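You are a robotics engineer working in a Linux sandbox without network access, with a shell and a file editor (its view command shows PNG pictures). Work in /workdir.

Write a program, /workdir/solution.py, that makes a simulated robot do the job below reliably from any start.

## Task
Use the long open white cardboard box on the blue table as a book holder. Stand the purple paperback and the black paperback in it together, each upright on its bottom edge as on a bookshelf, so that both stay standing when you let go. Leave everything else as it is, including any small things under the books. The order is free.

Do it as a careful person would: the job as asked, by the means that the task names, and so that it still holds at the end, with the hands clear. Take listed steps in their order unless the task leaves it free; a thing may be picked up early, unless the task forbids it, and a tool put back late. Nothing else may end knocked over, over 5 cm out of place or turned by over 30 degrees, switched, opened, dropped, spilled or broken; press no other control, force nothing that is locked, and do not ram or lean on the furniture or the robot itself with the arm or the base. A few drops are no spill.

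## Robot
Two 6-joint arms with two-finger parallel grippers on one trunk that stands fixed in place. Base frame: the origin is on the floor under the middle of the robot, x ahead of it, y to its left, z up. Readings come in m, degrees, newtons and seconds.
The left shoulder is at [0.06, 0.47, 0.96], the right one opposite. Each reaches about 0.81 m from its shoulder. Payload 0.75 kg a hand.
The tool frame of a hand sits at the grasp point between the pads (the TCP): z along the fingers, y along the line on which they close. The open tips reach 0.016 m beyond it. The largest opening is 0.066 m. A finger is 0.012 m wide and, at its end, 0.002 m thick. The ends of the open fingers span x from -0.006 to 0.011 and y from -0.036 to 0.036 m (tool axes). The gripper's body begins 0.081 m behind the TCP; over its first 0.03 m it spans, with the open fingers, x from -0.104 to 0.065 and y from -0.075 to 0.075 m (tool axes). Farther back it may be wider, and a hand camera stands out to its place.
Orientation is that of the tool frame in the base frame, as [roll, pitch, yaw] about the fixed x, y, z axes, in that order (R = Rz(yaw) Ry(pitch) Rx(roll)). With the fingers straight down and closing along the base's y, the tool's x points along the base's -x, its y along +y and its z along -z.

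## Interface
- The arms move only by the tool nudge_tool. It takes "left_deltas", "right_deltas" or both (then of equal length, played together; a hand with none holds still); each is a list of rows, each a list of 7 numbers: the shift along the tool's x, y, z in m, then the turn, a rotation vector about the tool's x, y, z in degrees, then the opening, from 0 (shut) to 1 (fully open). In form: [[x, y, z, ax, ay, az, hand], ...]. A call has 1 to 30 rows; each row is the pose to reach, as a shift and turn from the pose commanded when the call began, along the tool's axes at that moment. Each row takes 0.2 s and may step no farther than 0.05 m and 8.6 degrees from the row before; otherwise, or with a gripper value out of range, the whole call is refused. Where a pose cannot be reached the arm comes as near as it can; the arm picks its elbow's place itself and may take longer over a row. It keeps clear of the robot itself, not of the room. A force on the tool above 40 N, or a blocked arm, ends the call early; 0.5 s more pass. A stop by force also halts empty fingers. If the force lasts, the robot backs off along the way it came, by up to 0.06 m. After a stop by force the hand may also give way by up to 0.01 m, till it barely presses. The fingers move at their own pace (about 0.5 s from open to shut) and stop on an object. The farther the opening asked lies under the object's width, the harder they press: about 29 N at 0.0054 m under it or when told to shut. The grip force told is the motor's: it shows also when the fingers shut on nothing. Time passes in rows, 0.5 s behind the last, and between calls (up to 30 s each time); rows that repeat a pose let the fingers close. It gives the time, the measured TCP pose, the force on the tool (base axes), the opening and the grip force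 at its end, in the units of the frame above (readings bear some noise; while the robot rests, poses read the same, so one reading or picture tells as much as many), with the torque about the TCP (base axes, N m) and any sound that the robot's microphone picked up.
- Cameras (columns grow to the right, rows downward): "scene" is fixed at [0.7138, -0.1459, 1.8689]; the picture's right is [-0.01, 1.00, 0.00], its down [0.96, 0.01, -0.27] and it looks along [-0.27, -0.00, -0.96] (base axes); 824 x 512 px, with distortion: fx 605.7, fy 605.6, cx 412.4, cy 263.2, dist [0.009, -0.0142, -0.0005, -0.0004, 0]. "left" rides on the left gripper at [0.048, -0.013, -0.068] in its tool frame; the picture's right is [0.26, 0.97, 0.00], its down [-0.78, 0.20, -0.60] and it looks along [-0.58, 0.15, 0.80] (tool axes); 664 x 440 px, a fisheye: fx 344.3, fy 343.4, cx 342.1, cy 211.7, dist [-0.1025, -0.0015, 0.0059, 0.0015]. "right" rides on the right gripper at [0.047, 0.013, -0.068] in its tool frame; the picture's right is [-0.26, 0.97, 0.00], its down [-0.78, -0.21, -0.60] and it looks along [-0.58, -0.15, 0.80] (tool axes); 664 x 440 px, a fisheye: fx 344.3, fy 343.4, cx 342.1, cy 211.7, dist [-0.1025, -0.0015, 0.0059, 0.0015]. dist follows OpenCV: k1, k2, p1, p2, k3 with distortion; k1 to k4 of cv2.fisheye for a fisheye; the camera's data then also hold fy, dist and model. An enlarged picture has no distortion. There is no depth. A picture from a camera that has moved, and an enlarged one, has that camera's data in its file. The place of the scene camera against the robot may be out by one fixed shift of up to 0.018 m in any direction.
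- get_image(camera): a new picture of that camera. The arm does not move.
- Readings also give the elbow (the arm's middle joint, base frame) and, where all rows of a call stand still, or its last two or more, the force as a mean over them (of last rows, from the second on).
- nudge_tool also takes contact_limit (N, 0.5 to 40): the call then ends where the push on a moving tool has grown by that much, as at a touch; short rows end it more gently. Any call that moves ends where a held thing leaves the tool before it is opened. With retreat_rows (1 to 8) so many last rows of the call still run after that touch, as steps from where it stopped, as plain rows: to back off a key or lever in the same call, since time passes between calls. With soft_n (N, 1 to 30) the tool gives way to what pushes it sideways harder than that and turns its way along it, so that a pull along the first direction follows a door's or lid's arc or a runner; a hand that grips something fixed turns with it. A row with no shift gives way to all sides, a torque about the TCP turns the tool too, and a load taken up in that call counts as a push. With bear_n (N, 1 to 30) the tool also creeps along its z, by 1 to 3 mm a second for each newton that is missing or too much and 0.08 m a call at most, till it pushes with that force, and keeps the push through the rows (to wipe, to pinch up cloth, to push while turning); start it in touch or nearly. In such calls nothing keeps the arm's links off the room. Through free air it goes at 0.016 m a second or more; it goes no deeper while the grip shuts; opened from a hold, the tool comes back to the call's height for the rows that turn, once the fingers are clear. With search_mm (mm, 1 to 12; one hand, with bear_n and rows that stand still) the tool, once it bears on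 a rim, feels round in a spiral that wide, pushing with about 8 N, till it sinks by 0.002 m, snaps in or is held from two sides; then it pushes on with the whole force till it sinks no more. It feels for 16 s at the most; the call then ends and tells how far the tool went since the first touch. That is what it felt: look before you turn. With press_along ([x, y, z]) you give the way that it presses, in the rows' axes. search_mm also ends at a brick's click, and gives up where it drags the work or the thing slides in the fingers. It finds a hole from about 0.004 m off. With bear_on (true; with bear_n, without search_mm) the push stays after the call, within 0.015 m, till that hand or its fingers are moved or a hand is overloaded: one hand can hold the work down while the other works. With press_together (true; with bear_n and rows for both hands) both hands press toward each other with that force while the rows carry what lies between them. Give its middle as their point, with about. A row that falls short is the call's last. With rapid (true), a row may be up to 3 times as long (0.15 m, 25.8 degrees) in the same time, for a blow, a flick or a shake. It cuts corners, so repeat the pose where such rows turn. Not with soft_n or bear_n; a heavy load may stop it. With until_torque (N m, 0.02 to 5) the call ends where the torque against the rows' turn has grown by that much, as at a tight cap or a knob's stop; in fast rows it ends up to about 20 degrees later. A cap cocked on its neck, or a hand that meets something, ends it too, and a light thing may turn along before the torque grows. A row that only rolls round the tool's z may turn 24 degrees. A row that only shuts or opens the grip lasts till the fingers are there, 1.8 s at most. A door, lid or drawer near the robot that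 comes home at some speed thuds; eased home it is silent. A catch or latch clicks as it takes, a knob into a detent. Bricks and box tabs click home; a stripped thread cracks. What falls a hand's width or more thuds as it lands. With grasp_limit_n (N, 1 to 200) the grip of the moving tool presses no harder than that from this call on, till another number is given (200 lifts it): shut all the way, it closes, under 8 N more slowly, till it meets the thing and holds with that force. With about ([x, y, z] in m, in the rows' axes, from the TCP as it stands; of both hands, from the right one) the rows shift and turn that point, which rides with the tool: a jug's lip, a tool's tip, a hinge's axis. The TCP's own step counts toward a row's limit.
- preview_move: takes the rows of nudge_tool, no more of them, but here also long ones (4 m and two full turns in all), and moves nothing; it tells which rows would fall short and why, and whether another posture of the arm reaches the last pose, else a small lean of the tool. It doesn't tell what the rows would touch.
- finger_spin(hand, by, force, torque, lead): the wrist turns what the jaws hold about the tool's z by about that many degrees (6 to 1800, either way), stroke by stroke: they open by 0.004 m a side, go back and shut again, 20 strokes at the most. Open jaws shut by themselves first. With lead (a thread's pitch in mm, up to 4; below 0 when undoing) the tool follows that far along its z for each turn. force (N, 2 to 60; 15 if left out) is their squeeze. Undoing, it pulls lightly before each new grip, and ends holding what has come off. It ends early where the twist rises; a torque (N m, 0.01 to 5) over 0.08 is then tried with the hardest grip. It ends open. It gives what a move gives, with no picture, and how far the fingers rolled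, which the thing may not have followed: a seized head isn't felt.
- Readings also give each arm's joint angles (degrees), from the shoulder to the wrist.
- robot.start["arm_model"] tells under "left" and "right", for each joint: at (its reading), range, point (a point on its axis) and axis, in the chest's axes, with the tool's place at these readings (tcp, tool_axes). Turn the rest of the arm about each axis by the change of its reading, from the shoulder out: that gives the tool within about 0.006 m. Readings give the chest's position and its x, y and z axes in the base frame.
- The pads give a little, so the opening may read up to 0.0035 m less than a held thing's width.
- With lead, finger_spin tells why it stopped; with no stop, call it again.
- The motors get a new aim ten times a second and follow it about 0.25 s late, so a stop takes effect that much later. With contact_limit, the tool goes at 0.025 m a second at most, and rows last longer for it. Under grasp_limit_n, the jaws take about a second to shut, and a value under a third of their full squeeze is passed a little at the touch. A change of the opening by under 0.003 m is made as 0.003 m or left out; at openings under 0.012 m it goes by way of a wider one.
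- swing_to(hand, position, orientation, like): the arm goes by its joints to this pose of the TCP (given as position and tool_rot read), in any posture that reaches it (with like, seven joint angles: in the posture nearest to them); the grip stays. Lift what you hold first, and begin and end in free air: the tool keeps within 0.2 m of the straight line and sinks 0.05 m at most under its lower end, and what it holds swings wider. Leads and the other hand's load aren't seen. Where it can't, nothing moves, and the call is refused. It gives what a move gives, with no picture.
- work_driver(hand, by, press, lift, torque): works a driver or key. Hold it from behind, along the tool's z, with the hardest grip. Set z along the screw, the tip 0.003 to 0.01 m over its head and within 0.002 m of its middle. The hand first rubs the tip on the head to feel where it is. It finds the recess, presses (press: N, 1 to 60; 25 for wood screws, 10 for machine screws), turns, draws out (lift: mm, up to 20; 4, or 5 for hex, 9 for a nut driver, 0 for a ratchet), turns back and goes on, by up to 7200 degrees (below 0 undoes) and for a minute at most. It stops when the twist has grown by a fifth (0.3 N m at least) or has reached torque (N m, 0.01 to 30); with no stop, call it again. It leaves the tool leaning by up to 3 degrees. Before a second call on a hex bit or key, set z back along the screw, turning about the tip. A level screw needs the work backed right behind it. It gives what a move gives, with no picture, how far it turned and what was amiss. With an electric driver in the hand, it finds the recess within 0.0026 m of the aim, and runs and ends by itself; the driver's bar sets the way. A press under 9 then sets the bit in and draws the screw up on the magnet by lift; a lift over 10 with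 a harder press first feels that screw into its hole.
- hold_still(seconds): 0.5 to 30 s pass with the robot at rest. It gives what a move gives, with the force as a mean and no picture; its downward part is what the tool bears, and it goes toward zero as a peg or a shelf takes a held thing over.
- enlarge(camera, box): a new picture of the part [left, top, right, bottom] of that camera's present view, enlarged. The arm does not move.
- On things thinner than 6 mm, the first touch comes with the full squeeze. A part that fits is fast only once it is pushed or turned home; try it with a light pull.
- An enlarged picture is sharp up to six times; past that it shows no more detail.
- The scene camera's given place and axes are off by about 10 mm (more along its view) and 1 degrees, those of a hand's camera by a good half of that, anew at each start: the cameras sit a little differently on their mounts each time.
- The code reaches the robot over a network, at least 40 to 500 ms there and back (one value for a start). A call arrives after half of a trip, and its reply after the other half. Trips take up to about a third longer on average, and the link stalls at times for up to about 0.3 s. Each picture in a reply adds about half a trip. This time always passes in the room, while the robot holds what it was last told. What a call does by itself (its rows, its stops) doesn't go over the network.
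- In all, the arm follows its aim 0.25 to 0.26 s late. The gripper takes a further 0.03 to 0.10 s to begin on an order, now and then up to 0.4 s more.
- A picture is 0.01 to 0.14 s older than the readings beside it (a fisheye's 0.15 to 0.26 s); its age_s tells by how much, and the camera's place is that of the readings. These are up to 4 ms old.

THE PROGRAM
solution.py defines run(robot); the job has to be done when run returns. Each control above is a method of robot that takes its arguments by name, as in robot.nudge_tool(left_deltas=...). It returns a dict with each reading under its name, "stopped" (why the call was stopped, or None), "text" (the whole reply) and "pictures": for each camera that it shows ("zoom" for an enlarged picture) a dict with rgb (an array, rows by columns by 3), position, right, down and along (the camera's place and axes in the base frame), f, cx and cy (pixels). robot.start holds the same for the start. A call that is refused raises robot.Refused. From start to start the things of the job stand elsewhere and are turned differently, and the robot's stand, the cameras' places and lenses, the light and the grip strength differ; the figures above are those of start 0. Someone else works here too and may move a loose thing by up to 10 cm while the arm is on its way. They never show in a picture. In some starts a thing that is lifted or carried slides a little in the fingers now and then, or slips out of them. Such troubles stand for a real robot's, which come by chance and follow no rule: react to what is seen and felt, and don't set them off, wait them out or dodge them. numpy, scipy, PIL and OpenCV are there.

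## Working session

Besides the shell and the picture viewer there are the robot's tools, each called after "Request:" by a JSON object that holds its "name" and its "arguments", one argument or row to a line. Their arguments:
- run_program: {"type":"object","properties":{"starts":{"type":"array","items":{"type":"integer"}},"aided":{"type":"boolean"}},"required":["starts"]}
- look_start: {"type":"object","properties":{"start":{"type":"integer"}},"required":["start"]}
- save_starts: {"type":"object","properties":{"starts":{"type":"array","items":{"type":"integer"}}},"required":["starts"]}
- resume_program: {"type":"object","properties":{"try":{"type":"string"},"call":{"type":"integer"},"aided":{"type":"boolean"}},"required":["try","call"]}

Start 0 reads:
time_s: 0.0
left_position: [0.3151, 0.1615, 1.094]
left_tool_rot: [179.5, -0.4, 179.9]
left_ft_force: [0.5, 0.1, 0.2]
left_torque: [0.06, 0.01, 0.04]
left_gripper_width: 0.066
left_gripper_force: 0.0
left_joint angles: [50.4, 9.1, 0.0, 71.9, 0.1, 99.7, 50.2]
left_elbow: [0.1281, 0.3881, 1.2468]
right_position: [0.3432, -0.6939, 0.9649]
right_tool_rot: [178.5, -1.7, -180.0]
right_ft_force: [0.2, -0.2, 0.3]
right_torque: [-0.02, -0.05, 0.02]
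right_gripper_width: 0.066
right_gripper_force: 0.2
right_joint angles: [-38.4, 4.5, 0.0, 102.9, 0.1, 74.9, -38.4]
right_elbow: [0.1249, -0.5221, 1.254]
chest position: [-0.0, -0.0, 0.9599]
chest axes: [[1.0, 0.0, 0.0], [0.0, 1.0, 0.0], [0.0, 0.0, 1.0]]
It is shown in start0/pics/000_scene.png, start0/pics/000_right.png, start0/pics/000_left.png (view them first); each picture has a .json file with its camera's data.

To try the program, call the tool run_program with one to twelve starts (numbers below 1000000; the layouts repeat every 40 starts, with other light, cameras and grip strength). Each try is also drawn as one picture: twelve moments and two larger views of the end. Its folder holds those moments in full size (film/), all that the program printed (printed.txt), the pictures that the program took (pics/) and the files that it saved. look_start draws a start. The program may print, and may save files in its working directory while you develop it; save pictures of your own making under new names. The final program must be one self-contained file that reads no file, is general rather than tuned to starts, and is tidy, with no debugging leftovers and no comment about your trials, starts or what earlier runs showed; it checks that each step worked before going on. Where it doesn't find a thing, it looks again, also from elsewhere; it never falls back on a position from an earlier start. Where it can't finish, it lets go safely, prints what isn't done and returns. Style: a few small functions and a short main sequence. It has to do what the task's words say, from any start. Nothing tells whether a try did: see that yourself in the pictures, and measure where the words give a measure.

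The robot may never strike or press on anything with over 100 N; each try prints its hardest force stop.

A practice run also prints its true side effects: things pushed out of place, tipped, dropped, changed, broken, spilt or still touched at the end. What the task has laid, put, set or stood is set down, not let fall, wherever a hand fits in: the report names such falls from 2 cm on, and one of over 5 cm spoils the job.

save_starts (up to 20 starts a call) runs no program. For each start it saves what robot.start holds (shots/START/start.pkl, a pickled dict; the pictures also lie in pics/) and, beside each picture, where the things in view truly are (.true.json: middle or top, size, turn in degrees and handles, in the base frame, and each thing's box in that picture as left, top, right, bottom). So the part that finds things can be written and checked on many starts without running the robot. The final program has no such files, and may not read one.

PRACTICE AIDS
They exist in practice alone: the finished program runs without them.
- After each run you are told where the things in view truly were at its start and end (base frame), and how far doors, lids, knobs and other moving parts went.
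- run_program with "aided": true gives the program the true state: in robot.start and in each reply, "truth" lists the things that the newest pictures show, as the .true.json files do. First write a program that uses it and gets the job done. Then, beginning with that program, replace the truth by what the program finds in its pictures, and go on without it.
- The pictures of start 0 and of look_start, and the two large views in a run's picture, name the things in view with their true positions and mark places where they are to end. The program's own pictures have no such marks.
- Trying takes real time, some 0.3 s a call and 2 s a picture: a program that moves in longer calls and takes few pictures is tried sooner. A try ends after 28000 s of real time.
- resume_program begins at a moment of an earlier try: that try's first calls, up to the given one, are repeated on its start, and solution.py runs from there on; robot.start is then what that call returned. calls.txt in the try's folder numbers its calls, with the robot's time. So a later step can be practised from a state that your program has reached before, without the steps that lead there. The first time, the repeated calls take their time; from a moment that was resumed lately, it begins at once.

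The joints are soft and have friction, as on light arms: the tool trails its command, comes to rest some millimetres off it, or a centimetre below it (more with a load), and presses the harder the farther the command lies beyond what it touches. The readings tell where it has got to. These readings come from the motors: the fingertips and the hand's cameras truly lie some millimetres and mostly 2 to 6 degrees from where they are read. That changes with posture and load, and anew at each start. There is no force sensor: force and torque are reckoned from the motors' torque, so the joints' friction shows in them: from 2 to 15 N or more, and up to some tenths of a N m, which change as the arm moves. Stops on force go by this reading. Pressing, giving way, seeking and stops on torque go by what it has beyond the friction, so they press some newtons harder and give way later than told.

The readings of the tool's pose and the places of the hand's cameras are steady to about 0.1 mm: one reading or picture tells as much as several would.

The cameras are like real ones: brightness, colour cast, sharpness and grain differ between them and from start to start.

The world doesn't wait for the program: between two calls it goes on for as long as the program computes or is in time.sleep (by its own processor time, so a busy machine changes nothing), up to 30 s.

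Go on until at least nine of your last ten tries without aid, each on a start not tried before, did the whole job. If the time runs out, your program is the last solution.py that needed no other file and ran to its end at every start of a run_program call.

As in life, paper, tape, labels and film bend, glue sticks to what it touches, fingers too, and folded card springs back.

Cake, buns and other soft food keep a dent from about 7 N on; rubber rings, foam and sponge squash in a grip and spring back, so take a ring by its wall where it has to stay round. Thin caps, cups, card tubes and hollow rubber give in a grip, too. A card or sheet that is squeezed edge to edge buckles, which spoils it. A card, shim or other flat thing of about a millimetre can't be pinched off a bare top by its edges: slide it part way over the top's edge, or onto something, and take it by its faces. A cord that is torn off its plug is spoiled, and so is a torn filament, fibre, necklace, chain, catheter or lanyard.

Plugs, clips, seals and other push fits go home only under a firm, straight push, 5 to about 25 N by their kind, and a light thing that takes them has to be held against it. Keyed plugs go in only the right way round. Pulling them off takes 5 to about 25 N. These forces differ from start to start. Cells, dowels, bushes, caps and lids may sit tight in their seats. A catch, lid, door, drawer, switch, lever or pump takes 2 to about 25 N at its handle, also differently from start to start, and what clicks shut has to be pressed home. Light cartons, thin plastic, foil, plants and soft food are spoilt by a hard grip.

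```bash
cd /workdir; ls -laR . | head -50; cat start0/pics/*.json
```

```text
.:
total 16
drwxr-xr-x  4 agent agent 4096 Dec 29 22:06 .
drwxr-xr-x 22 root  root  4096 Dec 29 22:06 ..
drwxr-xr-x  2 agent agent 4096 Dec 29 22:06 pics
drwxr-xr-x  3 agent agent 4096 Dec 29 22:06 start0

./pics:
total 8
drwxr-xr-x 2 agent agent 4096 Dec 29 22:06 .
drwxr-xr-x 4 agent agent 4096 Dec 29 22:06 ..

./start0:
total 12
drwxr-xr-x 3 agent agent 4096 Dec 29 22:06 .
drwxr-xr-x 4 agent agent 4096 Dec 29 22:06 ..
drwxr-xr-x 2 agent agent 4096 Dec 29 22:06 pics

./start0/pics:
total 1216
drwxr-xr-x 2 agent agent   4096 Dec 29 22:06 .
drwxr-xr-x 3 agent agent   4096 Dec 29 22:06 ..
-rw-r--r-- 1 agent agent    275 Jan  1  1970 000_left.json
-rw-r--r-- 1 agent agent 394773 Jan  1  1970 000_left.png
-rw-r--r-- 1 agent agent    277 Jan  1  1970 000_right.json
-rw-r--r-- 1 agent agent 301487 Jan  1  1970 000_right.png
-rw-r--r-- 1 agent agent    278 Jan  1  1970 000_scene.json
-rw-r--r-- 1 agent agent 524200 Jan  1  1970 000_scene.png
{"position": [0.2678, 0.1487, 1.1622], "right": [-0.2537, 0.9672, 0.0105], "down": [0.7806, 0.1982, 0.5929], "along": [0.5713, 0.1586, -0.8053], "f": 344.3, "cx": 342.1, "cy": 211.7, "fy": 343.4, "dist": [-0.1025, -0.0015, 0.0059, 0.0015], "model": "fisheye", "age_s": 0.155}{"position": [0.2974, -0.6828, 1.0348], "right": [0.2574, 0.9661, 0.0183], "down": [0.7927, -0.2219, 0.5679], "along": [0.5528, -0.1317, -0.8229], "f": 344.3, "cx": 342.1, "cy": 211.7, "fy": 343.4, "dist": [-0.1025, -0.0015, 0.0059, 0.0015], "model": "fisheye", "age_s": 0.165}{"position": [0.7138, -0.1459, 1.8689], "right": [-0.0106, 0.9999, 0.0], "down": [0.9616, 0.0102, -0.2744], "along": [-0.2744, -0.0029, -0.9616], "f": 605.7, "cx": 412.4, "cy": 263.2, "fy": 605.6, "dist": [0.009, -0.0142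, -0.0005, -0.0004, 0], "model": "radial", "age_s": 0.034}
```

View /workdir/start0/pics/000_scene.png

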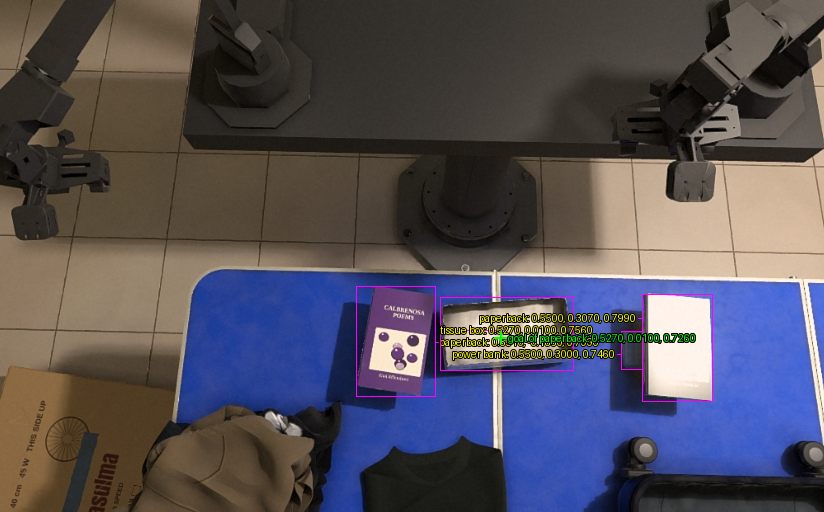

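View /workdir/start0/pics/000_right.png

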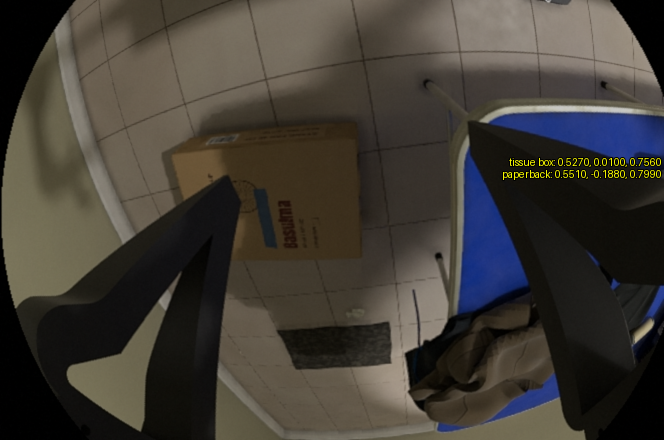

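View /workdir/start0/pics/000_left.png

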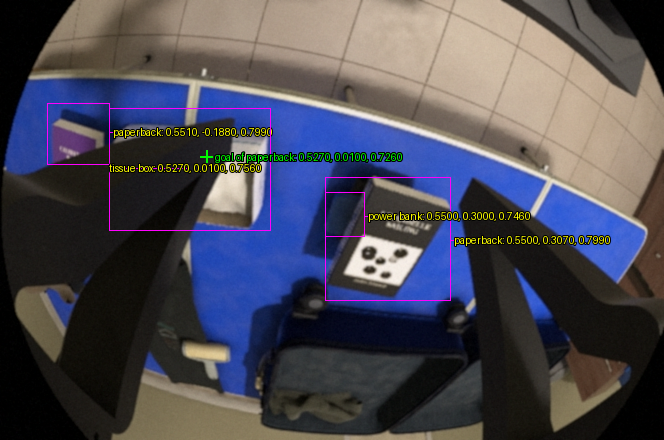

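Request:
{"name": "save_starts", "arguments": {
  "starts": [0,1,2,3,4,5,6,7,8,9,10,11,12,13,14,15,16,17,18,19]
}}

```text
shots/0: start.pkl, pics/000_scene.true.json, pics/000_right.true.json, pics/000_left.true.json
shots/1: start.pkl, pics/000_scene.true.json, pics/000_right.true.json, pics/000_left.true.json
shots/2: start.pkl, pics/000_scene.true.json, pics/000_right.true.json, pics/000_left.true.json
shots/3: start.pkl, pics/000_scene.true.json, pics/000_right.true.json, pics/000_left.true.json
shots/4: start.pkl, pics/000_scene.true.json, pics/000_right.true.json, pics/000_left.true.json
shots/5: start.pkl, pics/000_scene.true.json, pics/000_right.true.json, pics/000_left.true.json
shots/6: start.pkl, pics/000_scene.true.json, pics/000_right.true.json, pics/000_left.true.json
shots/7: start.pkl, pics/000_scene.true.json, pics/000_right.true.json, pics/000_left.true.json
shots/8: start.pkl, pics/000_scene.true.json, pics/000_right.true.json, pics/000_left.true.json
shots/9: start.pkl, pics/000_scene.true.json, pics/000_right.true.json, pics/000_left.true.json
shots/10: start.pkl, pics/000_scene.true.json, pics/000_right.true.json, pics/000_left.true.json
shots/11: start.pkl, pics/000_scene.true.json, pics/000_right.true.json, pics/000_left.true.json
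shots/12: start.pkl, pics/000_scene.true.json, pics/000_right.true.json, pics/000_left.true.json
shots/13: start.pkl, pics/000_scene.true.json, pics/000_right.true.json, pics/000_left.true.json
shots/14: start.pkl, pics/000_scene.true.json, pics/000_right.true.json, pics/000_left.true.json
shots/15: start.pkl, pics/000_scene.true.json, pics/000_right.true.json, pics/000_left.true.json
shots/16: start.pkl, pics/000_scene.true.json, pics/000_right.true.json, pics/000_left.true.json
shots/17: start.pkl, pics/000_scene.true.json, pics/000_right.true.json, pics/000_left.true.json
shots/18: start.pkl, pics/000_scene.true.json, pics/000_right.true.json, pics/000_left.true.json
shots/19: start.pkl, pics/000_scene.true.json, pics/000_right.true.json, pics/000_left.true.json
```

```bash
cd /workdir; ls -R shots | head -40; nproc; free -g; python3 -c "import cv2, scipy, numpy; print(cv2.__version__, scipy.__version__, numpy.__version__)"; pip list 2>/dev/null
```

```text
shots:
0
1
10
11
12
13
14
15
16
17
18
19
2
3
4
5
6
7
8
9

shots/0:
pics
start.pkl

shots/0/pics:
000_left.json
000_left.png
000_left.true.json
000_right.json
000_right.png
000_right.true.json
000_scene.json
000_scene.png
000_scene.true.json

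shots/1:
pics
start.pkl
2
               total        used        free      shared  buff/cache   available
Mem:               3           0           3           0           0           3
Swap:              0           0           0
4.12.0 1.16.1 2.3.5
```

```bash
cd /workdir; cat shots/0/pics/000_scene.true.json; echo; cat shots/0/pics/000_left.true.json; echo; python3 -c "
import pickle
d=pickle.load(open('shots/0/start.pkl','rb'))
for k,v in d.items():
    if k=='pictures':
        for c,p in v.items(): print(c,{a:(b if a!='rgb' else b.shape) for a,b in p.items()})
    else: print(k,':',v)
"
```

```text
{"time_s": 0.0, "things": [{"name": "paperback", "centre": [0.551, -0.188, 0.799], "size": [0.022, 0.112, 0.178], "yaw": 88.0, "tilt": 90, "foot_top_z": [0.788, 0.81], "box": [356, 286, 435, 396]}, {"name": "tissue box", "centre": [0.527, 0.01, 0.756], "size": [0.232, 0.118, 0.072], "yaw": 96.0, "tilt": 0, "foot_top_z": [0.72, 0.792], "box": [440, 297, 573, 370]}, {"name": "paperback", "centre": [0.55, 0.307, 0.799], "size": [0.022, 0.112, 0.178], "yaw": 88.0, "tilt": 90, "foot_top_z": [0.788, 0.81], "box": [642, 294, 712, 401]}, {"name": "power bank", "centre": [0.55, 0.3, 0.746], "size": [0.068, 0.14, 0.016], "yaw": -180.0, "tilt": 0, "foot_top_z": [0.738, 0.754], "box": [621, 331, 642, 369]}]}
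{"time_s": 0.0, "things": [{"name": "paperback", "centre": [0.551, -0.188, 0.799], "size": [0.022, 0.112, 0.178], "yaw": 88.0, "tilt": 90, "foot_top_z": [0.788, 0.81], "box": [47, 103, 109, 164]}, {"name": "tissue box", "centre": [0.527, 0.01, 0.756], "size": [0.232, 0.118, 0.072], "yaw": 96.0, "tilt": 0, "foot_top_z": [0.72, 0.792], "box": [109, 108, 270, 230]}, {"name": "paperback", "centre": [0.55, 0.307, 0.799], "size": [0.022, 0.112, 0.178], "yaw": 88.0, "tilt": 90, "foot_top_z": [0.788, 0.81], "box": [325, 177, 450, 300]}, {"name": "power bank", "centre": [0.55, 0.3, 0.746], "size": [0.068, 0.14, 0.016], "yaw": -180.0, "tilt": 0, "foot_top_z": [0.738, 0.754], "box": [325, 192, 364, 236]}]}
stopped : None
text : time_s: 0.0
left_position: [0.3151, 0.1615, 1.094]
left_tool_rot: [179.5, -0.4, 179.9]
left_ft_force: [0.5, 0.1, 0.2]
left_torque: [0.06, 0.01, 0.04]
left_gripper_width: 0.066
left_gripper_force: 0.0
left_joint angles: [50.4, 9.1, 0.0, 71.9, 0.1, 99.7, 50.2]
left_elbow: [0.1281, 0.3881, 1.2468]
right_position: [0.3432, -0.6939, 0.9649]
right_tool_rot: [178.5, -1.7, -180.0]
right_ft_force: [0.2, -0.2, 0.3]
right_torque: [-0.02, -0.05, 0.02]
right_gripper_width: 0.066
right_gripper_force: 0.2
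right_joint angles: [-38.4, 4.5, 0.0, 102.9, 0.1, 74.9, -38.4]
right_elbow: [0.1249, -0.5221, 1.254]
chest position: [-0.0, -0.0, 0.9599]
chest axes: [[1.0, 0.0, 0.0], [0.0, 1.0, 0.0], [0.0, 0.0, 1.0]]
time_s : 0.0
left_position : [0.3151, 0.1615, 1.094]
left_tool_rot : [179.5, -0.4, 179.9]
left_ft_force : [0.5, 0.1, 0.2]
left_torque : [0.06, 0.01, 0.04]
left_gripper_width : 0.066
left_gripper_force : 0.0
left_joint angles : [50.4, 9.1, 0.0, 71.9, 0.1, 99.7, 50.2]
left_elbow : [0.1281, 0.3881, 1.2468]
right_position : [0.3432, -0.6939, 0.9649]
right_tool_rot : [178.5, -1.7, -180.0]
right_ft_force : [0.2, -0.2, 0.3]
right_torque : [-0.02, -0.05, 0.02]
right_gripper_width : 0.066
right_gripper_force : 0.2
right_joint angles : [-38.4, 4.5, 0.0, 102.9, 0.1, 74.9, -38.4]
right_elbow : [0.1249, -0.5221, 1.254]
chest position : [-0.0, -0.0, 0.9599]
chest axes : [[1.0, 0.0, 0.0], [0.0, 1.0, 0.0], [0.0, 0.0, 1.0]]
scene {'position': array([ 0.7138, -0.1459,  1.8689]), 'right': array([-0.0106,  0.9999,  0.    ]), 'down': array([ 0.9616,  0.0102, -0.2744]), 'along': array([-0.2744, -0.0029, -0.9616]), 'f': 605.7, 'cx': 412.4, 'cy': 263.2, 'fy': 605.6, 'dist': array([ 0.009 , -0.0142, -0.0005, -0.0004,  0.    ]), 'model': 'radial', 'age_s': 0.034, 'rgb': (512, 824, 3)}
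right {'position': array([ 0.2974, -0.6828,  1.0348]), 'right': array([0.2574, 0.9661, 0.0183]), 'down': array([ 0.7927, -0.2219,  0.5679]), 'along': array([ 0.5528, -0.1317, -0.8229]), 'f': 344.3, 'cx': 342.1, 'cy': 211.7, 'fy': 343.4, 'dist': array([-0.1025, -0.0015,  0.0059,  0.0015]), 'model': 'fisheye', 'age_s': 0.165, 'rgb': (440, 664, 3)}
left {'position': array([0.2678, 0.1487, 1.1622]), 'right': array([-0.2537,  0.9672,  0.0105]), 'down': array([0.7806, 0.1982, 0.5929]), 'along': array([ 0.5713,  0.1586, -0.8053]), 'f': 344.3, 'cx': 342.1, 'cy': 211.7, 'fy': 343.4, 'dist': array([-0.1025, -0.0015,  0.0059,  0.0015]), 'model': 'fisheye', 'age_s': 0.155, 'rgb': (440, 664, 3)}
arm_model : {'left': {'at': [50.39, 9.14, 0.0, 71.86, 0.06, 99.7, 50.22], 'range': [[-175.0, 175.0], [-104.0, 70.0], [0.0, 0.0], [2.0, 178.0], [-175.0, 175.0], [-105.0, 126.0], [-175.0, 175.0]], 'point': [[0.06, 0.47, -0.0481], [0.06, 0.47, 0.0], [0.06, 0.47, 0.0], [0.1279, 0.388, 0.2867], [0.2538, 0.2358, 0.318], [0.3168, 0.1597, 0.3336], [0.3159, 0.1606, 0.2289]], 'axis': [[0.0, 0.0, -1.0], [0.7704, 0.6376, 0.0], [0.0, 0.0, 0.0], [0.7704, 0.6376, 0.0], [-0.6298, 0.7609, -0.1564], [0.7705, 0.6375, -0.0011], [0.0086, -0.0087, 0.9999]], 'slides': [False, False, False, False, False, False, False], 'tcp': [0.3152, 0.1615, 0.1339], 'tool_axes': [[-1.0, 0.0023, 0.0078], [0.0024, 1.0, 0.0087], [-0.0078, 0.0087, -0.9999]]}, 'right': {'at': [-38.39, 4.5, 0.0, 102.91, 0.07, 74.9, -38.39], 'range': [[-175.0, 175.0], [-104.0, 70.0], [0.0, 0.0], [2.0, 178.0], [-175.0, 175.0], [-105.0, 126.0], [-175.0, 175.0]], 'point': [[0.06, -0.47, -0.048], [0.06, -0.47, 0.0], [0.06, -0.47, 0.0], [0.125, -0.5215, 0.2944], [0.2746, -0.64, 0.2345], [0.3493, -0.6993, 0.2046], [0.3461, -0.6966, 0.0999]], 'axis': [[0.0, 0.0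, 1.0], [0.6211, 0.7837, 0.0], [0.0, 0.0, 0.0], [0.6211, 0.7837, 0.0], [0.7478, -0.5926, -0.2994], [0.6214, 0.7835, 0.0012], [-0.031, 0.0261, -0.9992]], 'slides': [False, False, False, False, False, False, False], 'tcp': [0.3432, -0.6941, 0.005], 'tool_axes': [[-0.9995, 0.0008, 0.0302], [0.0016, 0.9997, 0.026], [-0.0302, 0.0261, -0.9992]]}}
```

Request:
{"name": "save_starts", "arguments": {
  "starts": [20,21,22,23,24,25,26,27,28,29,30,31,32,33,34,35,36,37,38,39]
}}

```text
shots/20: start.pkl, pics/000_scene.true.json, pics/000_right.true.json, pics/000_left.true.json
shots/21: start.pkl, pics/000_scene.true.json, pics/000_right.true.json, pics/000_left.true.json
shots/22: start.pkl, pics/000_scene.true.json, pics/000_right.true.json, pics/000_left.true.json
shots/23: start.pkl, pics/000_scene.true.json, pics/000_right.true.json, pics/000_left.true.json
shots/24: start.pkl, pics/000_scene.true.json, pics/000_right.true.json, pics/000_left.true.json
shots/25: start.pkl, pics/000_scene.true.json, pics/000_right.true.json, pics/000_left.true.json
shots/26: start.pkl, pics/000_scene.true.json, pics/000_right.true.json, pics/000_left.true.json
shots/27: start.pkl, pics/000_scene.true.json, pics/000_right.true.json, pics/000_left.true.json
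shots/28: start.pkl, pics/000_scene.true.json, pics/000_right.true.json, pics/000_left.true.json
shots/29: start.pkl, pics/000_scene.true.json, pics/000_right.true.json, pics/000_left.true.json
shots/30: start.pkl, pics/000_scene.true.json, pics/000_right.true.json, pics/000_left.true.json
shots/31: start.pkl, pics/000_scene.true.json, pics/000_right.true.json, pics/000_left.true.json
shots/32: start.pkl, pics/000_scene.true.json, pics/000_right.true.json, pics/000_left.true.json
shots/33: start.pkl, pics/000_scene.true.json, pics/000_right.true.json, pics/000_left.true.json
shots/34: start.pkl, pics/000_scene.true.json, pics/000_right.true.json, pics/000_left.true.json
shots/35: start.pkl, pics/000_scene.true.json, pics/000_right.true.json, pics/000_left.true.json
shots/36: start.pkl, pics/000_scene.true.json, pics/000_right.true.json, pics/000_left.true.json
shots/37: start.pkl, pics/000_scene.true.json, pics/000_right.true.json, pics/000_left.true.json
shots/38: start.pkl, pics/000_scene.true.json, pics/000_right.true.json, pics/000_left.true.json
shots/39: start.pkl, pics/000_scene.true.json, pics/000_right.true.json, pics/000_left.true.json
```

```bash
cd /workdir; python3 -c "
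import json,pickle
for s in range(40):
    d=pickle.load(open(f'shots/{s}/start.pkl','rb'))
    print(s,'L',d['left_position'],'R',d['right_position'],'cam',d['pictures']['scene']['position'],d['chest position'])
    seen=set()
    for c in ['scene','left','right']:
        for t in json.load(open(f'shots/{s}/pics/000_{c}.true.json'))['things']:
            k=(t['name'],tuple(t['centre']))
            if k in seen: continue
            seen.add(k)
            print('    ',c,t['name'],t['centre'],t['size'],t['yaw'],t['tilt'],t['foot_top_z'])
"
```

```text
0 L [0.3151, 0.1615, 1.094] R [0.3432, -0.6939, 0.9649] cam [ 0.7138 -0.1459  1.8689] [-0.0, -0.0, 0.9599]
     scene paperback [0.551, -0.188, 0.799] [0.022, 0.112, 0.178] 88.0 90 [0.788, 0.81]
     scene tissue box [0.527, 0.01, 0.756] [0.232, 0.118, 0.072] 96.0 0 [0.72, 0.792]
     scene paperback [0.55, 0.307, 0.799] [0.022, 0.112, 0.178] 88.0 90 [0.788, 0.81]
     scene power bank [0.55, 0.3, 0.746] [0.068, 0.14, 0.016] -180.0 0 [0.738, 0.754]
1 L [0.3608, 0.2115, 1.036] R [0.3417, -0.6996, 1.0221] cam [ 0.8422 -0.2151  1.8506] [-0.0001, 0.0001, 0.96]
     scene paperback [0.601, -0.238, 0.799] [0.022, 0.112, 0.178] 88.0 90 [0.788, 0.81]
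     scene tissue box [0.593, 0.099, 0.756] [0.232, 0.118, 0.072] 0.0 0 [0.72, 0.792]
     scene paperback [0.6, 0.257, 0.799] [0.022, 0.112, 0.178] 88.0 90 [0.788, 0.81]
     scene power bank [0.6, 0.25, 0.746] [0.068, 0.14, 0.016] -180.0 0 [0.738, 0.754]
     scene wallet [0.6, 0.25, 0.729] [0.11, 0.092, 0.018] 180.0 0 [0.72, 0.738]
2 L [0.261, 0.1277, 1.074] R [0.3196, -0.7271, 1.0749] cam [ 0.5704 -0.2234  1.9277] [-0.0001, -0.0, 0.9602]
     scene paperback [0.601, -0.238, 0.799] [0.022, 0.112, 0.178] 88.0 90 [0.788, 0.81]
     scene tissue box [0.612, -0.076, 0.756] [0.232, 0.118, 0.072] -34.0 0 [0.72, 0.792]
     scene paperback [0.6, 0.257, 0.799] [0.022, 0.112, 0.178] 88.0 90 [0.788, 0.81]
3 L [0.3825, 0.2338, 1.0513] R [0.3522, -0.6831, 0.971] cam [ 0.2314 -0.402   1.8368] [0.0001, -0.0, 0.9601]
     scene paperback [0.551, -0.188, 0.799] [0.022, 0.112, 0.178] 88.0 90 [0.788, 0.81]
     scene tissue box [0.562, 0.077, 0.756] [0.232, 0.118, 0.072] -115.0 0 [0.72, 0.792]
     scene paperback [0.55, 0.307, 0.799] [0.022, 0.112, 0.178] 88.0 90 [0.788, 0.81]
     scene soap box [0.55, 0.3, 0.771] [0.092, 0.062, 0.034] -180.0 0 [0.754, 0.788]
     scene power bank [0.55, 0.3, 0.746] [0.068, 0.14, 0.016] -180.0 0 [0.738, 0.754]
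     scene wallet [0.55, 0.3, 0.729] [0.11, 0.092, 0.018] -180.0 0 [0.72, 0.738]
4 L [0.312, 0.1684, 1.0947] R [0.3282, -0.1338, 1.0045] cam [0.3743 0.1012 1.7364] [0.0001, 0.0, 0.96]
     scene paperback [0.501, -0.188, 0.799] [0.022, 0.112, 0.178] 88.0 90 [0.788, 0.81]
     scene tissue box [0.487, 0.042, 0.756] [0.232, 0.118, 0.072] 78.0 0 [0.72, 0.792]
     scene paperback [0.5, 0.307, 0.799] [0.022, 0.112, 0.178] 88.0 90 [0.788, 0.81]
     scene soap box [0.5, -0.2, 0.737] [0.092, 0.062, 0.034] 180.0 0 [0.72, 0.754]
     scene soap box [0.5, 0.3, 0.771] [0.092, 0.062, 0.034] 180.0 0 [0.754, 0.788]
     scene power bank [0.5, 0.3, 0.746] [0.068, 0.14, 0.016] -180.0 0 [0.738, 0.754]
     scene wallet [0.5, 0.3, 0.729] [0.11, 0.092, 0.018] 180.0 0 [0.72, 0.738]
5 L [0.389, 0.1526, 0.9767] R [0.3306, -0.7123, 1.0214] cam [ 0.7299 -0.3835  1.8315] [-0.0001, -0.0001, 0.9603]
     scene paperback [0.501, -0.238, 0.799] [0.022, 0.112, 0.178] 88.0 90 [0.788, 0.81]
     scene tissue box [0.533, 0.008, 0.756] [0.232, 0.118, 0.072] 135.0 0 [0.72, 0.792]
     scene paperback [0.5, 0.257, 0.799] [0.022, 0.112, 0.178] 88.0 90 [0.788, 0.81]
     scene power bank [0.5, 0.25, 0.746] [0.068, 0.14, 0.016] -180.0 0 [0.738, 0.754]
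     scene wallet [0.5, 0.25, 0.729] [0.11, 0.092, 0.018] 180.0 0 [0.72, 0.738]Traceback (most recent call last):
  File "<string>", line 12, in <module>
    print('    ',c,t['name'],t['centre'],t['size'],t['yaw'],t['tilt'],t['foot_top_z'])
                                         ~^^^^^^^^
KeyError: 'size'
```

```bash
cd /workdir; mkdir -p view; python3 -c "
import pickle,numpy as np,cv2
for g in range(4):
    ims=[]
    for s in range(g*10,g*10+10):
        d=pickle.load(open(f'shots/{s}/start.pkl','rb'))
        im=d['pictures']['scene']['rgb'].copy()
        im=cv2.resize(im,(660,410),interpolation=cv2.INTER_AREA)
        cv2.putText(im,str(s),(5,25),0,0.9,(255,255,0),2)
        ims.append(im)
    ims+= [np.zeros_like(ims[0])]*2
    m=np.vstack([np.hstack(ims[i*3:i*3+3]) for i in range(4)])
    cv2.imwrite(f'view/m{g}.png',m[...,::-1])
"
```

```text
(no output)
```

```bash
cd /workdir; python3 -c "
import json,pickle
for s in range(40):
    d=pickle.load(open(f'shots/{s}/start.pkl','rb'))
    print(s,'L',d['left_position'],'R',d['right_position'],'cam',d['pictures']['scene']['position'])
    seen=set()
    for c in ['scene','left','right']:
        for t in json.load(open(f'shots/{s}/pics/000_{c}.true.json'))['things']:
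            if t['name'] in ('power bank','wallet','soap box'): continue
            k=(t['name'],tuple(t.get('centre',[])))
            if k in seen: continue
            seen.add(k)
            if 'size' in t: print('    ',t['name'],t['centre'],t['size'] if t['size'] not in ([0.022, 0.112, 0.178],[0.232, 0.118, 0.072]) else '',t['yaw'],t['tilt'])
            else: print('    ',t)
"
```

```text
0 L [0.3151, 0.1615, 1.094] R [0.3432, -0.6939, 0.9649] cam [ 0.7138 -0.1459  1.8689]
     paperback [0.551, -0.188, 0.799]  88.0 90
     tissue box [0.527, 0.01, 0.756]  96.0 0
     paperback [0.55, 0.307, 0.799]  88.0 90
1 L [0.3608, 0.2115, 1.036] R [0.3417, -0.6996, 1.0221] cam [ 0.8422 -0.2151  1.8506]
     paperback [0.601, -0.238, 0.799]  88.0 90
     tissue box [0.593, 0.099, 0.756]  0.0 0
     paperback [0.6, 0.257, 0.799]  88.0 90
2 L [0.261, 0.1277, 1.074] R [0.3196, -0.7271, 1.0749] cam [ 0.5704 -0.2234  1.9277]
     paperback [0.601, -0.238, 0.799]  88.0 90
     tissue box [0.612, -0.076, 0.756]  -34.0 0
     paperback [0.6, 0.257, 0.799]  88.0 90
3 L [0.3825, 0.2338, 1.0513] R [0.3522, -0.6831, 0.971] cam [ 0.2314 -0.402   1.8368]
     paperback [0.551, -0.188, 0.799]  88.0 90
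     tissue box [0.562, 0.077, 0.756]  -115.0 0
     paperback [0.55, 0.307, 0.799]  88.0 90
4 L [0.312, 0.1684, 1.0947] R [0.3282, -0.1338, 1.0045] cam [0.3743 0.1012 1.7364]
     paperback [0.501, -0.188, 0.799]  88.0 90
     tissue box [0.487, 0.042, 0.756]  78.0 0
     paperback [0.5, 0.307, 0.799]  88.0 90
5 L [0.389, 0.1526, 0.9767] R [0.3306, -0.7123, 1.0214] cam [ 0.7299 -0.3835  1.8315]
     paperback [0.501, -0.238, 0.799]  88.0 90
     tissue box [0.533, 0.008, 0.756]  135.0 0
     paperback [0.5, 0.257, 0.799]  88.0 90
     {'name': 'back left wheel', 'centre': [0.678, 0.199, 0.754], 'moves': 'turns', 'axis': [0.0, 0.04, 1.0], 'pivot': [0.678, 0.199, 0.754], 'now': -0.0, 'shut_open': [0.0, 360.0], 'box': [675, 369, 708, 396]}
     {'name': 'back left castor', 'centre': [0.698, 0.189, 0.754], 'moves': 'turns', 'axis': [-1.0, 0.0, 0.0], 'pivot': [0.714, 0.187, 0.754], 'now': 2.2, 'shut_open': [0.0, 360.0], 'box': [682, 391, 704, 407]}
6 L [0.3118, 0.1687, 1.0594] R [0.3274, -0.7138, 0.9856] cam [0.6196 0.0371 1.8488]
     paperback [0.551, -0.238, 0.799]  88.0 90
     tissue box [0.521, -0.003, 0.756]  9.0 0
     paperback [0.55, 0.257, 0.799]  88.0 90
7 L [0.3489, 0.0557, 0.976] R [0.2945, -0.197, 1.0981] cam [ 0.6154 -0.0198  1.708 ]
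     paperback [0.501, -0.288, 0.799]  88.0 90
     tissue box [0.516, -0.154, 0.756]  178.0 0
     paperback [0.5, 0.207, 0.799]  88.0 90
     {'name': 'back left wheel', 'centre': [0.678, 0.149, 0.754], 'moves': 'turns', 'axis': [0.0, 0.04, 1.0], 'pivot': [0.678, 0.149, 0.754], 'now': -0.0, 'shut_open': [0.0, 360.0], 'box': [537, 491, 576, 527]}
     {'name': 'back left castor', 'centre': [0.698, 0.139, 0.754], 'moves': 'turns', 'axis': [-1.0, 0.0, 0.0], 'pivot': [0.714, 0.137, 0.754], 'now': 2.2, 'shut_open': [0.0, 360.0], 'box': [538, 514, 549, 527]}
8 L [0.2783, 0.0838, 1.0676] R [0.364, -0.2061, 1.0224] cam [0.6634 0.2244 1.6633]
     paperback [0.551, -0.288, 0.799]  88.0 90
     tissue box [0.569, -0.029, 0.756]  -51.0 0
     paperback [0.55, 0.207, 0.799]  88.0 90
9 L [0.317, 0.1586, 1.0563] R [0.3748, -0.1859, 1.0163] cam [0.6477 0.2391 1.6641]
     paperback [0.501, -0.238, 0.799]  88.0 90
     tissue box [0.507, -0.061, 0.756]  143.0 0
     paperback [0.5, 0.257, 0.799]  88.0 90
10 L [0.2788, 0.0814, 1.0583] R [0.3671, -0.2006, 1.0248] cam [ 0.365  -0.2646  1.6942]
     paperback [0.551, -0.288, 0.799]  88.0 90
     tissue box [0.55, 0.001, 0.756]  -37.0 0
     paperback [0.55, 0.207, 0.799]  88.0 90
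11 L [0.2729, 0.1002, 1.0876] R [0.387, -0.1581, 0.9779] cam [0.5779 0.1916 1.6915]
     paperback [0.501, -0.238, 0.799]  88.0 90
     tissue box [0.527, -0.067, 0.756]  -168.0 0
     paperback [0.5, 0.257, 0.799]  88.0 90
12 L [0.3512, 0.2274, 1.0839] R [0.327, -0.1366, 1.041] cam [0.6069 0.0501 1.7332]
     paperback [0.551, -0.238, 0.799]  88.0 90
     tissue box [0.487, 0.1, 0.756]  178.0 0
     paperback [0.55, 0.257, 0.799]  88.0 90
13 L [0.3122, 0.1679, 1.108] R [0.3342, -0.1152, 1.0334] cam [ 0.6091 -0.2019  1.6931]
     paperback [0.551, -0.188, 0.799]  88.0 90
     tissue box [0.473, 0.022, 0.756]  101.0 0
     paperback [0.55, 0.307, 0.799]  88.0 90
14 L [0.3173, 0.1569, 1.0692] R [0.3179, -0.7246, 0.9973] cam [ 0.7755 -0.1985  1.8961]
     paperback [0.601, -0.238, 0.799]  88.0 90
     tissue box [0.638, -0.073, 0.756]  176.0 0
     paperback [0.6, 0.257, 0.799]  88.0 90
15 L [0.3728, 0.1892, 1.0277] R [0.3412, -0.6974, 0.9658] cam [ 0.6425 -0.1601  1.8881]
     paperback [0.551, -0.189, 0.799]  110.0 90
     tissue box [0.541, -0.006, 0.756]  108.0 0
     paperback [0.55, 0.307, 0.799]  88.0 90
16 L [0.3255, 0.1403, 1.0443] R [0.3104, -0.734, 1.0324] cam [ 0.849  -0.2215  1.8268]
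     paperback [0.551, -0.288, 0.799]  88.0 90
     tissue box [0.544, -0.021, 0.756]  -142.0 0
     paperback [0.55, 0.207, 0.799]  88.0 90
17 L [0.2615, 0.1263, 1.0787] R [0.3685, -0.1971, 1.0158] cam [0.5083 0.1982 1.7139]
     paperback [0.551, -0.239, 0.802]  -93.0 90
     tissue box [0.598, -0.079, 0.756]  -94.0 0
     paperback [0.55, 0.257, 0.799]  88.0 90
18 L [0.3352, 0.113, 0.9773] R [0.3166, -0.7294, 1.0699] cam [0.2791 0.0496 1.8645]
     paperback [0.551, -0.238, 0.799]  88.0 90
     tissue box [0.547, -0.087, 0.756]  -26.0 0
     paperback [0.55, 0.257, 0.799]  88.0 90
19 L [0.3116, 0.1686, 1.0687] R [0.3307, -0.1258, 1.0474] cam [ 0.645  -0.1751  1.6885]
     paperback [0.551, -0.238, 0.799]  88.0 90
     tissue box [0.58, 0.051, 0.756]  -160.0 0
     paperback [0.55, 0.257, 0.799]  88.0 90
20 L [0.3907, 0.1486, 0.9774] R [0.4598, -0.3139, 1.01] cam [ 0.7118 -0.0324  1.6857]
     paperback [0.501, -0.288, 0.799]  88.0 90
     tissue box [0.434, -0.087, 0.756]  129.0 0
     paperback [0.5, 0.207, 0.799]  88.0 90
     {'name': 'back left wheel', 'centre': [0.678, 0.149, 0.754], 'moves': 'turns', 'axis': [0.0, 0.04, 1.0], 'pivot': [0.678, 0.149, 0.754], 'now': -0.0, 'shut_open': [0.0, 360.0], 'box': [529, 509, 569, 527]}
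     {'name': 'back left castor', 'centre': [0.698, 0.139, 0.754], 'moves': 'turns', 'axis': [-1.0, 0.0, 0.0], 'pivot': [0.714, 0.137, 0.754], 'now': 2.2, 'shut_open': [0.0, 360.0]}
21 L [0.3443, 0.0817, 0.999] R [0.303, -0.7377, 0.9658] cam [ 0.7282 -0.2807  1.8638]
     paperback [0.601, -0.288, 0.799]  88.0 90
     tissue box [0.539, -0.067, 0.756]  -47.0 0
     paperback [0.6, 0.207, 0.799]  88.0 90
22 L [0.3172, 0.1576, 1.0463] R [0.342, -0.6962, 0.9628] cam [ 0.7633 -0.1505  1.877 ]
     paperback [0.551, -0.188, 0.799]  88.0 90
     tissue box [0.585, 0.005, 0.756]  -176.0 0
     paperback [0.55, 0.307, 0.799]  88.0 90
23 L [0.3852, 0.1619, 0.9777] R [0.306, -0.7366, 1.0033] cam [ 0.8103 -0.2808  1.8129]
     paperback [0.551, -0.288, 0.799]  88.0 90
     tissue box [0.5, -0.041, 0.756]  -126.0 0
     paperback [0.55, 0.207, 0.799]  88.0 90
     {'name': 'back left wheel', 'centre': [0.728, 0.149, 0.754], 'moves': 'turns', 'axis': [0.0, 0.04, 1.0], 'pivot': [0.728, 0.149, 0.754], 'now': -0.0, 'shut_open': [0.0, 360.0], 'box': [640, 435, 674, 463]}
     {'name': 'back left castor', 'centre': [0.748, 0.139, 0.754], 'moves': 'turns', 'axis': [-1.0, 0.0, 0.0], 'pivot': [0.764, 0.137, 0.754], 'now': 2.2, 'shut_open': [0.0, 360.0], 'box': [644, 454, 665, 471]}
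24 L [0.3842, 0.1658, 0.9784] R [0.3239, -0.7191, 1.0199] cam [ 0.7238 -0.346   1.862 ]
     paperback [0.551, -0.238, 0.799]  88.0 90
     tissue box [0.553, -0.034, 0.756]  -67.0 0
     paperback [0.55, 0.257, 0.799]  88.0 90
     {'name': 'back left wheel', 'centre': [0.728, 0.199, 0.754], 'moves': 'turns', 'axis': [0.0, 0.04, 1.0], 'pivot': [0.728, 0.199, 0.754], 'now': -0.0, 'shut_open': [0.0, 360.0], 'box': [678, 340, 710, 365]}
     {'name': 'back left castor', 'centre': [0.748, 0.189, 0.754], 'moves': 'turns', 'axis': [-1.0, 0.0, 0.0], 'pivot': [0.764, 0.187, 0.754], 'now': 2.2, 'shut_open': [0.0, 360.0], 'box': [684, 360, 705, 374]}
25 L [0.3706, 0.1939, 1.0226] R [0.33, -0.1284, 1.019] cam [0.6724 0.1151 1.6962]
     paperback [0.501, -0.188, 0.799]  88.0 90
     tissue box [0.469, 0.024, 0.756]  16.0 0
     paperback [0.5, 0.307, 0.799]  88.0 90
     {'name': 'back left wheel', 'centre': [0.678, 0.249, 0.754], 'moves': 'turns', 'axis': [0.0, 0.04, 1.0], 'pivot': [0.678, 0.249, 0.754], 'now': -0.0, 'shut_open': [0.0, 360.0]}
     {'name': 'back left castor', 'centre': [0.698, 0.239, 0.754], 'moves': 'turns', 'axis': [-1.0, 0.0, 0.0], 'pivot': [0.714, 0.237, 0.754], 'now': 2.2, 'shut_open': [0.0, 360.0]}
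26 L [0.3403, 0.0972, 0.9776] R [0.2988, -0.744, 1.0271] cam [ 0.6518 -0.3841  1.8558]
     paperback [0.501, -0.288, 0.799]  88.0 90
     tissue box [0.503, -0.078, 0.756]  39.0 0
     paperback [0.5, 0.207, 0.799]  88.0 90
     {'name': 'back left wheel', 'centre': [0.678, 0.149, 0.754], 'moves': 'turns', 'axis': [0.0, 0.04, 1.0], 'pivot': [0.678, 0.149, 0.754], 'now': -0.0, 'shut_open': [0.0, 360.0], 'box': [656, 344, 687, 369]}
     {'name': 'back left castor', 'centre': [0.698, 0.139, 0.754], 'moves': 'turns', 'axis': [-1.0, 0.0, 0.0], 'pivot': [0.714, 0.137, 0.754], 'now': 2.2, 'shut_open': [0.0, 360.0], 'box': [661, 364, 682, 379]}
27 L [0.3686, 0.1979, 1.0329] R [0.3601, -0.6722, 0.9907] cam [ 0.2869 -0.3915  1.8478]
     paperback [0.551, -0.188, 0.799]  88.0 90
     tissue box [0.517, 0.136, 0.756]  171.0 0
     paperback [0.55, 0.307, 0.799]  88.0 90
28 L [0.3461, 0.076, 1.0119] R [0.3486, -0.2315, 1.0229] cam [ 0.6639 -0.0702  1.6937]
     paperback [0.501, -0.288, 0.799]  88.0 90
     tissue box [0.53, -0.136, 0.756]  149.0 0
     paperback [0.5, 0.207, 0.799]  88.0 90
     {'name': 'back left wheel', 'centre': [0.678, 0.149, 0.754], 'moves': 'turns', 'axis': [0.0, 0.04, 1.0], 'pivot': [0.678, 0.149, 0.754], 'now': -0.0, 'shut_open': [0.0, 360.0], 'box': [557, 423, 595, 458]}
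     {'name': 'back left castor', 'centre': [0.698, 0.139, 0.754], 'moves': 'turns', 'axis': [-1.0, 0.0, 0.0], 'pivot': [0.714, 0.137, 0.754], 'now': 2.2, 'shut_open': [0.0, 360.0], 'box': [560, 448, 585, 468]}
29 L [0.344, 0.0816, 0.9766] R [0.2919, -0.7489, 1.0085] cam [ 0.6328 -0.3922  1.878 ]
     paperback [0.551, -0.288, 0.799]  88.0 90
     tissue box [0.542, -0.131, 0.756]  11.0 0
     paperback [0.55, 0.207, 0.799]  88.0 90
     {'name': 'back left wheel', 'centre': [0.728, 0.149, 0.754], 'moves': 'turns', 'axis': [0.0, 0.04, 1.0], 'pivot': [0.728, 0.149, 0.754], 'now': -0.0, 'shut_open': [0.0, 360.0], 'box': [679, 324, 711, 351]}
30 L [0.3768, 0.182, 1.0047] R [0.3773, -0.181, 1.0078] cam [0.4205 0.1106 1.7412]
     paperback [0.501, -0.238, 0.799]  88.0 90
     tissue box [0.45, -0.015, 0.756]  -29.0 0
     paperback [0.5, 0.257, 0.799]  88.0 90
     {'name': 'back left wheel', 'centre': [0.678, 0.199, 0.754], 'moves': 'turns', 'axis': [0.0, 0.04, 1.0], 'pivot': [0.678, 0.199, 0.754], 'now': -0.0, 'shut_open': [0.0, 360.0], 'box': [268, 411, 298, 440]}
     {'name': 'back left castor', 'centre': [0.698, 0.189, 0.754], 'moves': 'turns', 'axis': [-1.0, 0.0, 0.0], 'pivot': [0.714, 0.187, 0.754], 'now': 2.2, 'shut_open': [0.0, 360.0], 'box': [261, 412, 278, 431]}
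31 L [0.3916, 0.1467, 0.9774] R [0.3096, -0.1724, 1.0748] cam [ 0.6056 -0.2725  1.7157]
     paperback [0.601, -0.288, 0.799]  88.0 90
     tissue box [0.509, -0.062, 0.756]  -76.0 0
     paperback [0.6, 0.207, 0.799]  88.0 90
     {'name': 'back left wheel', 'centre': [0.778, 0.149, 0.754], 'moves': 'turns', 'axis': [0.0, 0.04, 1.0], 'pivot': [0.778, 0.149, 0.754], 'now': -0.0, 'shut_open': [0.0, 360.0], 'box': [606, 217, 637, 246]}
32 L [0.3368, 0.1087, 0.9778] R [0.3104, -0.7336, 1.0227] cam [ 0.6457 -0.402   1.8751]
     paperback [0.601, -0.288, 0.799]  88.0 90
     tissue box [0.592, -0.034, 0.756]  -83.0 0
     paperback [0.6, 0.207, 0.799]  88.0 90
33 L [0.3182, 0.1562, 1.0292] R [0.354, -0.6844, 1.0361] cam [ 0.8162 -0.1062  2.1966]
     paperback [0.551, -0.188, 0.799]  88.0 90
     tissue box [0.493, 0.071, 0.756]  -10.0 0
     paperback [0.55, 0.307, 0.799]  88.0 90
34 L [0.3794, 0.1752, 0.9773] R [0.3899, -0.1509, 0.9766] cam [0.6862 0.0339 1.6987]
     paperback [0.551, -0.288, 0.799]  88.0 90
     tissue box [0.582, -0.016, 0.756]  -124.0 0
     paperback [0.55, 0.207, 0.799]  88.0 90
     {'name': 'back left wheel', 'centre': [0.728, 0.149, 0.754], 'moves': 'turns', 'axis': [0.0, 0.04, 1.0], 'pivot': [0.728, 0.149, 0.754], 'now': -0.0, 'shut_open': [0.0, 360.0]}
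     {'name': 'back left castor', 'centre': [0.748, 0.139, 0.754], 'moves': 'turns', 'axis': [-1.0, 0.0, 0.0], 'pivot': [0.764, 0.137, 0.754], 'now': 2.2, 'shut_open': [0.0, 360.0]}
35 L [0.2765, 0.0869, 1.0526] R [0.3525, -0.2264, 1.0701] cam [0.6969 0.0529 1.7008]
     paperback [0.551, -0.288, 0.799]  88.0 90
     tissue box [0.519, -0.074, 0.756]  -132.0 0
     paperback [0.55, 0.207, 0.799]  88.0 90
36 L [0.3239, 0.144, 1.0482] R [0.3185, -0.1545, 1.0331] cam [ 0.5917 -0.2563  1.6744]
     paperback [0.502, -0.239, 0.802]  0.0 86
     tissue box [0.466, -0.078, 0.756]  55.0 0
     paperback [0.5, 0.257, 0.799]  88.0 90
37 L [0.3206, 0.1516, 1.0553] R [0.3752, -0.1838, 1.0199] cam [ 0.5938 -0.1733  1.7127]
     paperback [0.551, -0.238, 0.799]  88.0 90
     tissue box [0.51, 0.021, 0.756]  65.0 0
     paperback [0.55, 0.257, 0.799]  88.0 90
38 L [0.3557, 0.2209, 1.0036] R [0.3239, -0.1433, 1.0573] cam [0.433  0.1814 1.7399]
     paperback [0.501, -0.188, 0.799]  88.0 90
     tissue box [0.44, -0.016, 0.756]  -161.0 0
     paperback [0.5, 0.307, 0.799]  88.0 90
     {'name': 'back left wheel', 'centre': [0.678, 0.249, 0.754], 'moves': 'turns', 'axis': [0.0, 0.04, 1.0], 'pivot': [0.678, 0.249, 0.754], 'now': -0.0, 'shut_open': [0.0, 360.0], 'box': [256, 385, 285, 414]}
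     {'name': 'back left castor', 'centre': [0.698, 0.239, 0.754], 'moves': 'turns', 'axis': [-1.0, 0.0, 0.0], 'pivot': [0.714, 0.237, 0.754], 'now': 2.2, 'shut_open': [0.0, 360.0], 'box': [250, 384, 267, 403]}
39 L [0.3197, 0.1516, 1.028] R [0.3263, -0.7175, 1.0197] cam [ 0.6856 -0.1183  1.8919]
     paperback [0.601, -0.238, 0.799]  88.0 90
     tissue box [0.602, -0.02, 0.756]  119.0 0
     paperback [0.6, 0.257, 0.799]  88.0 90
```

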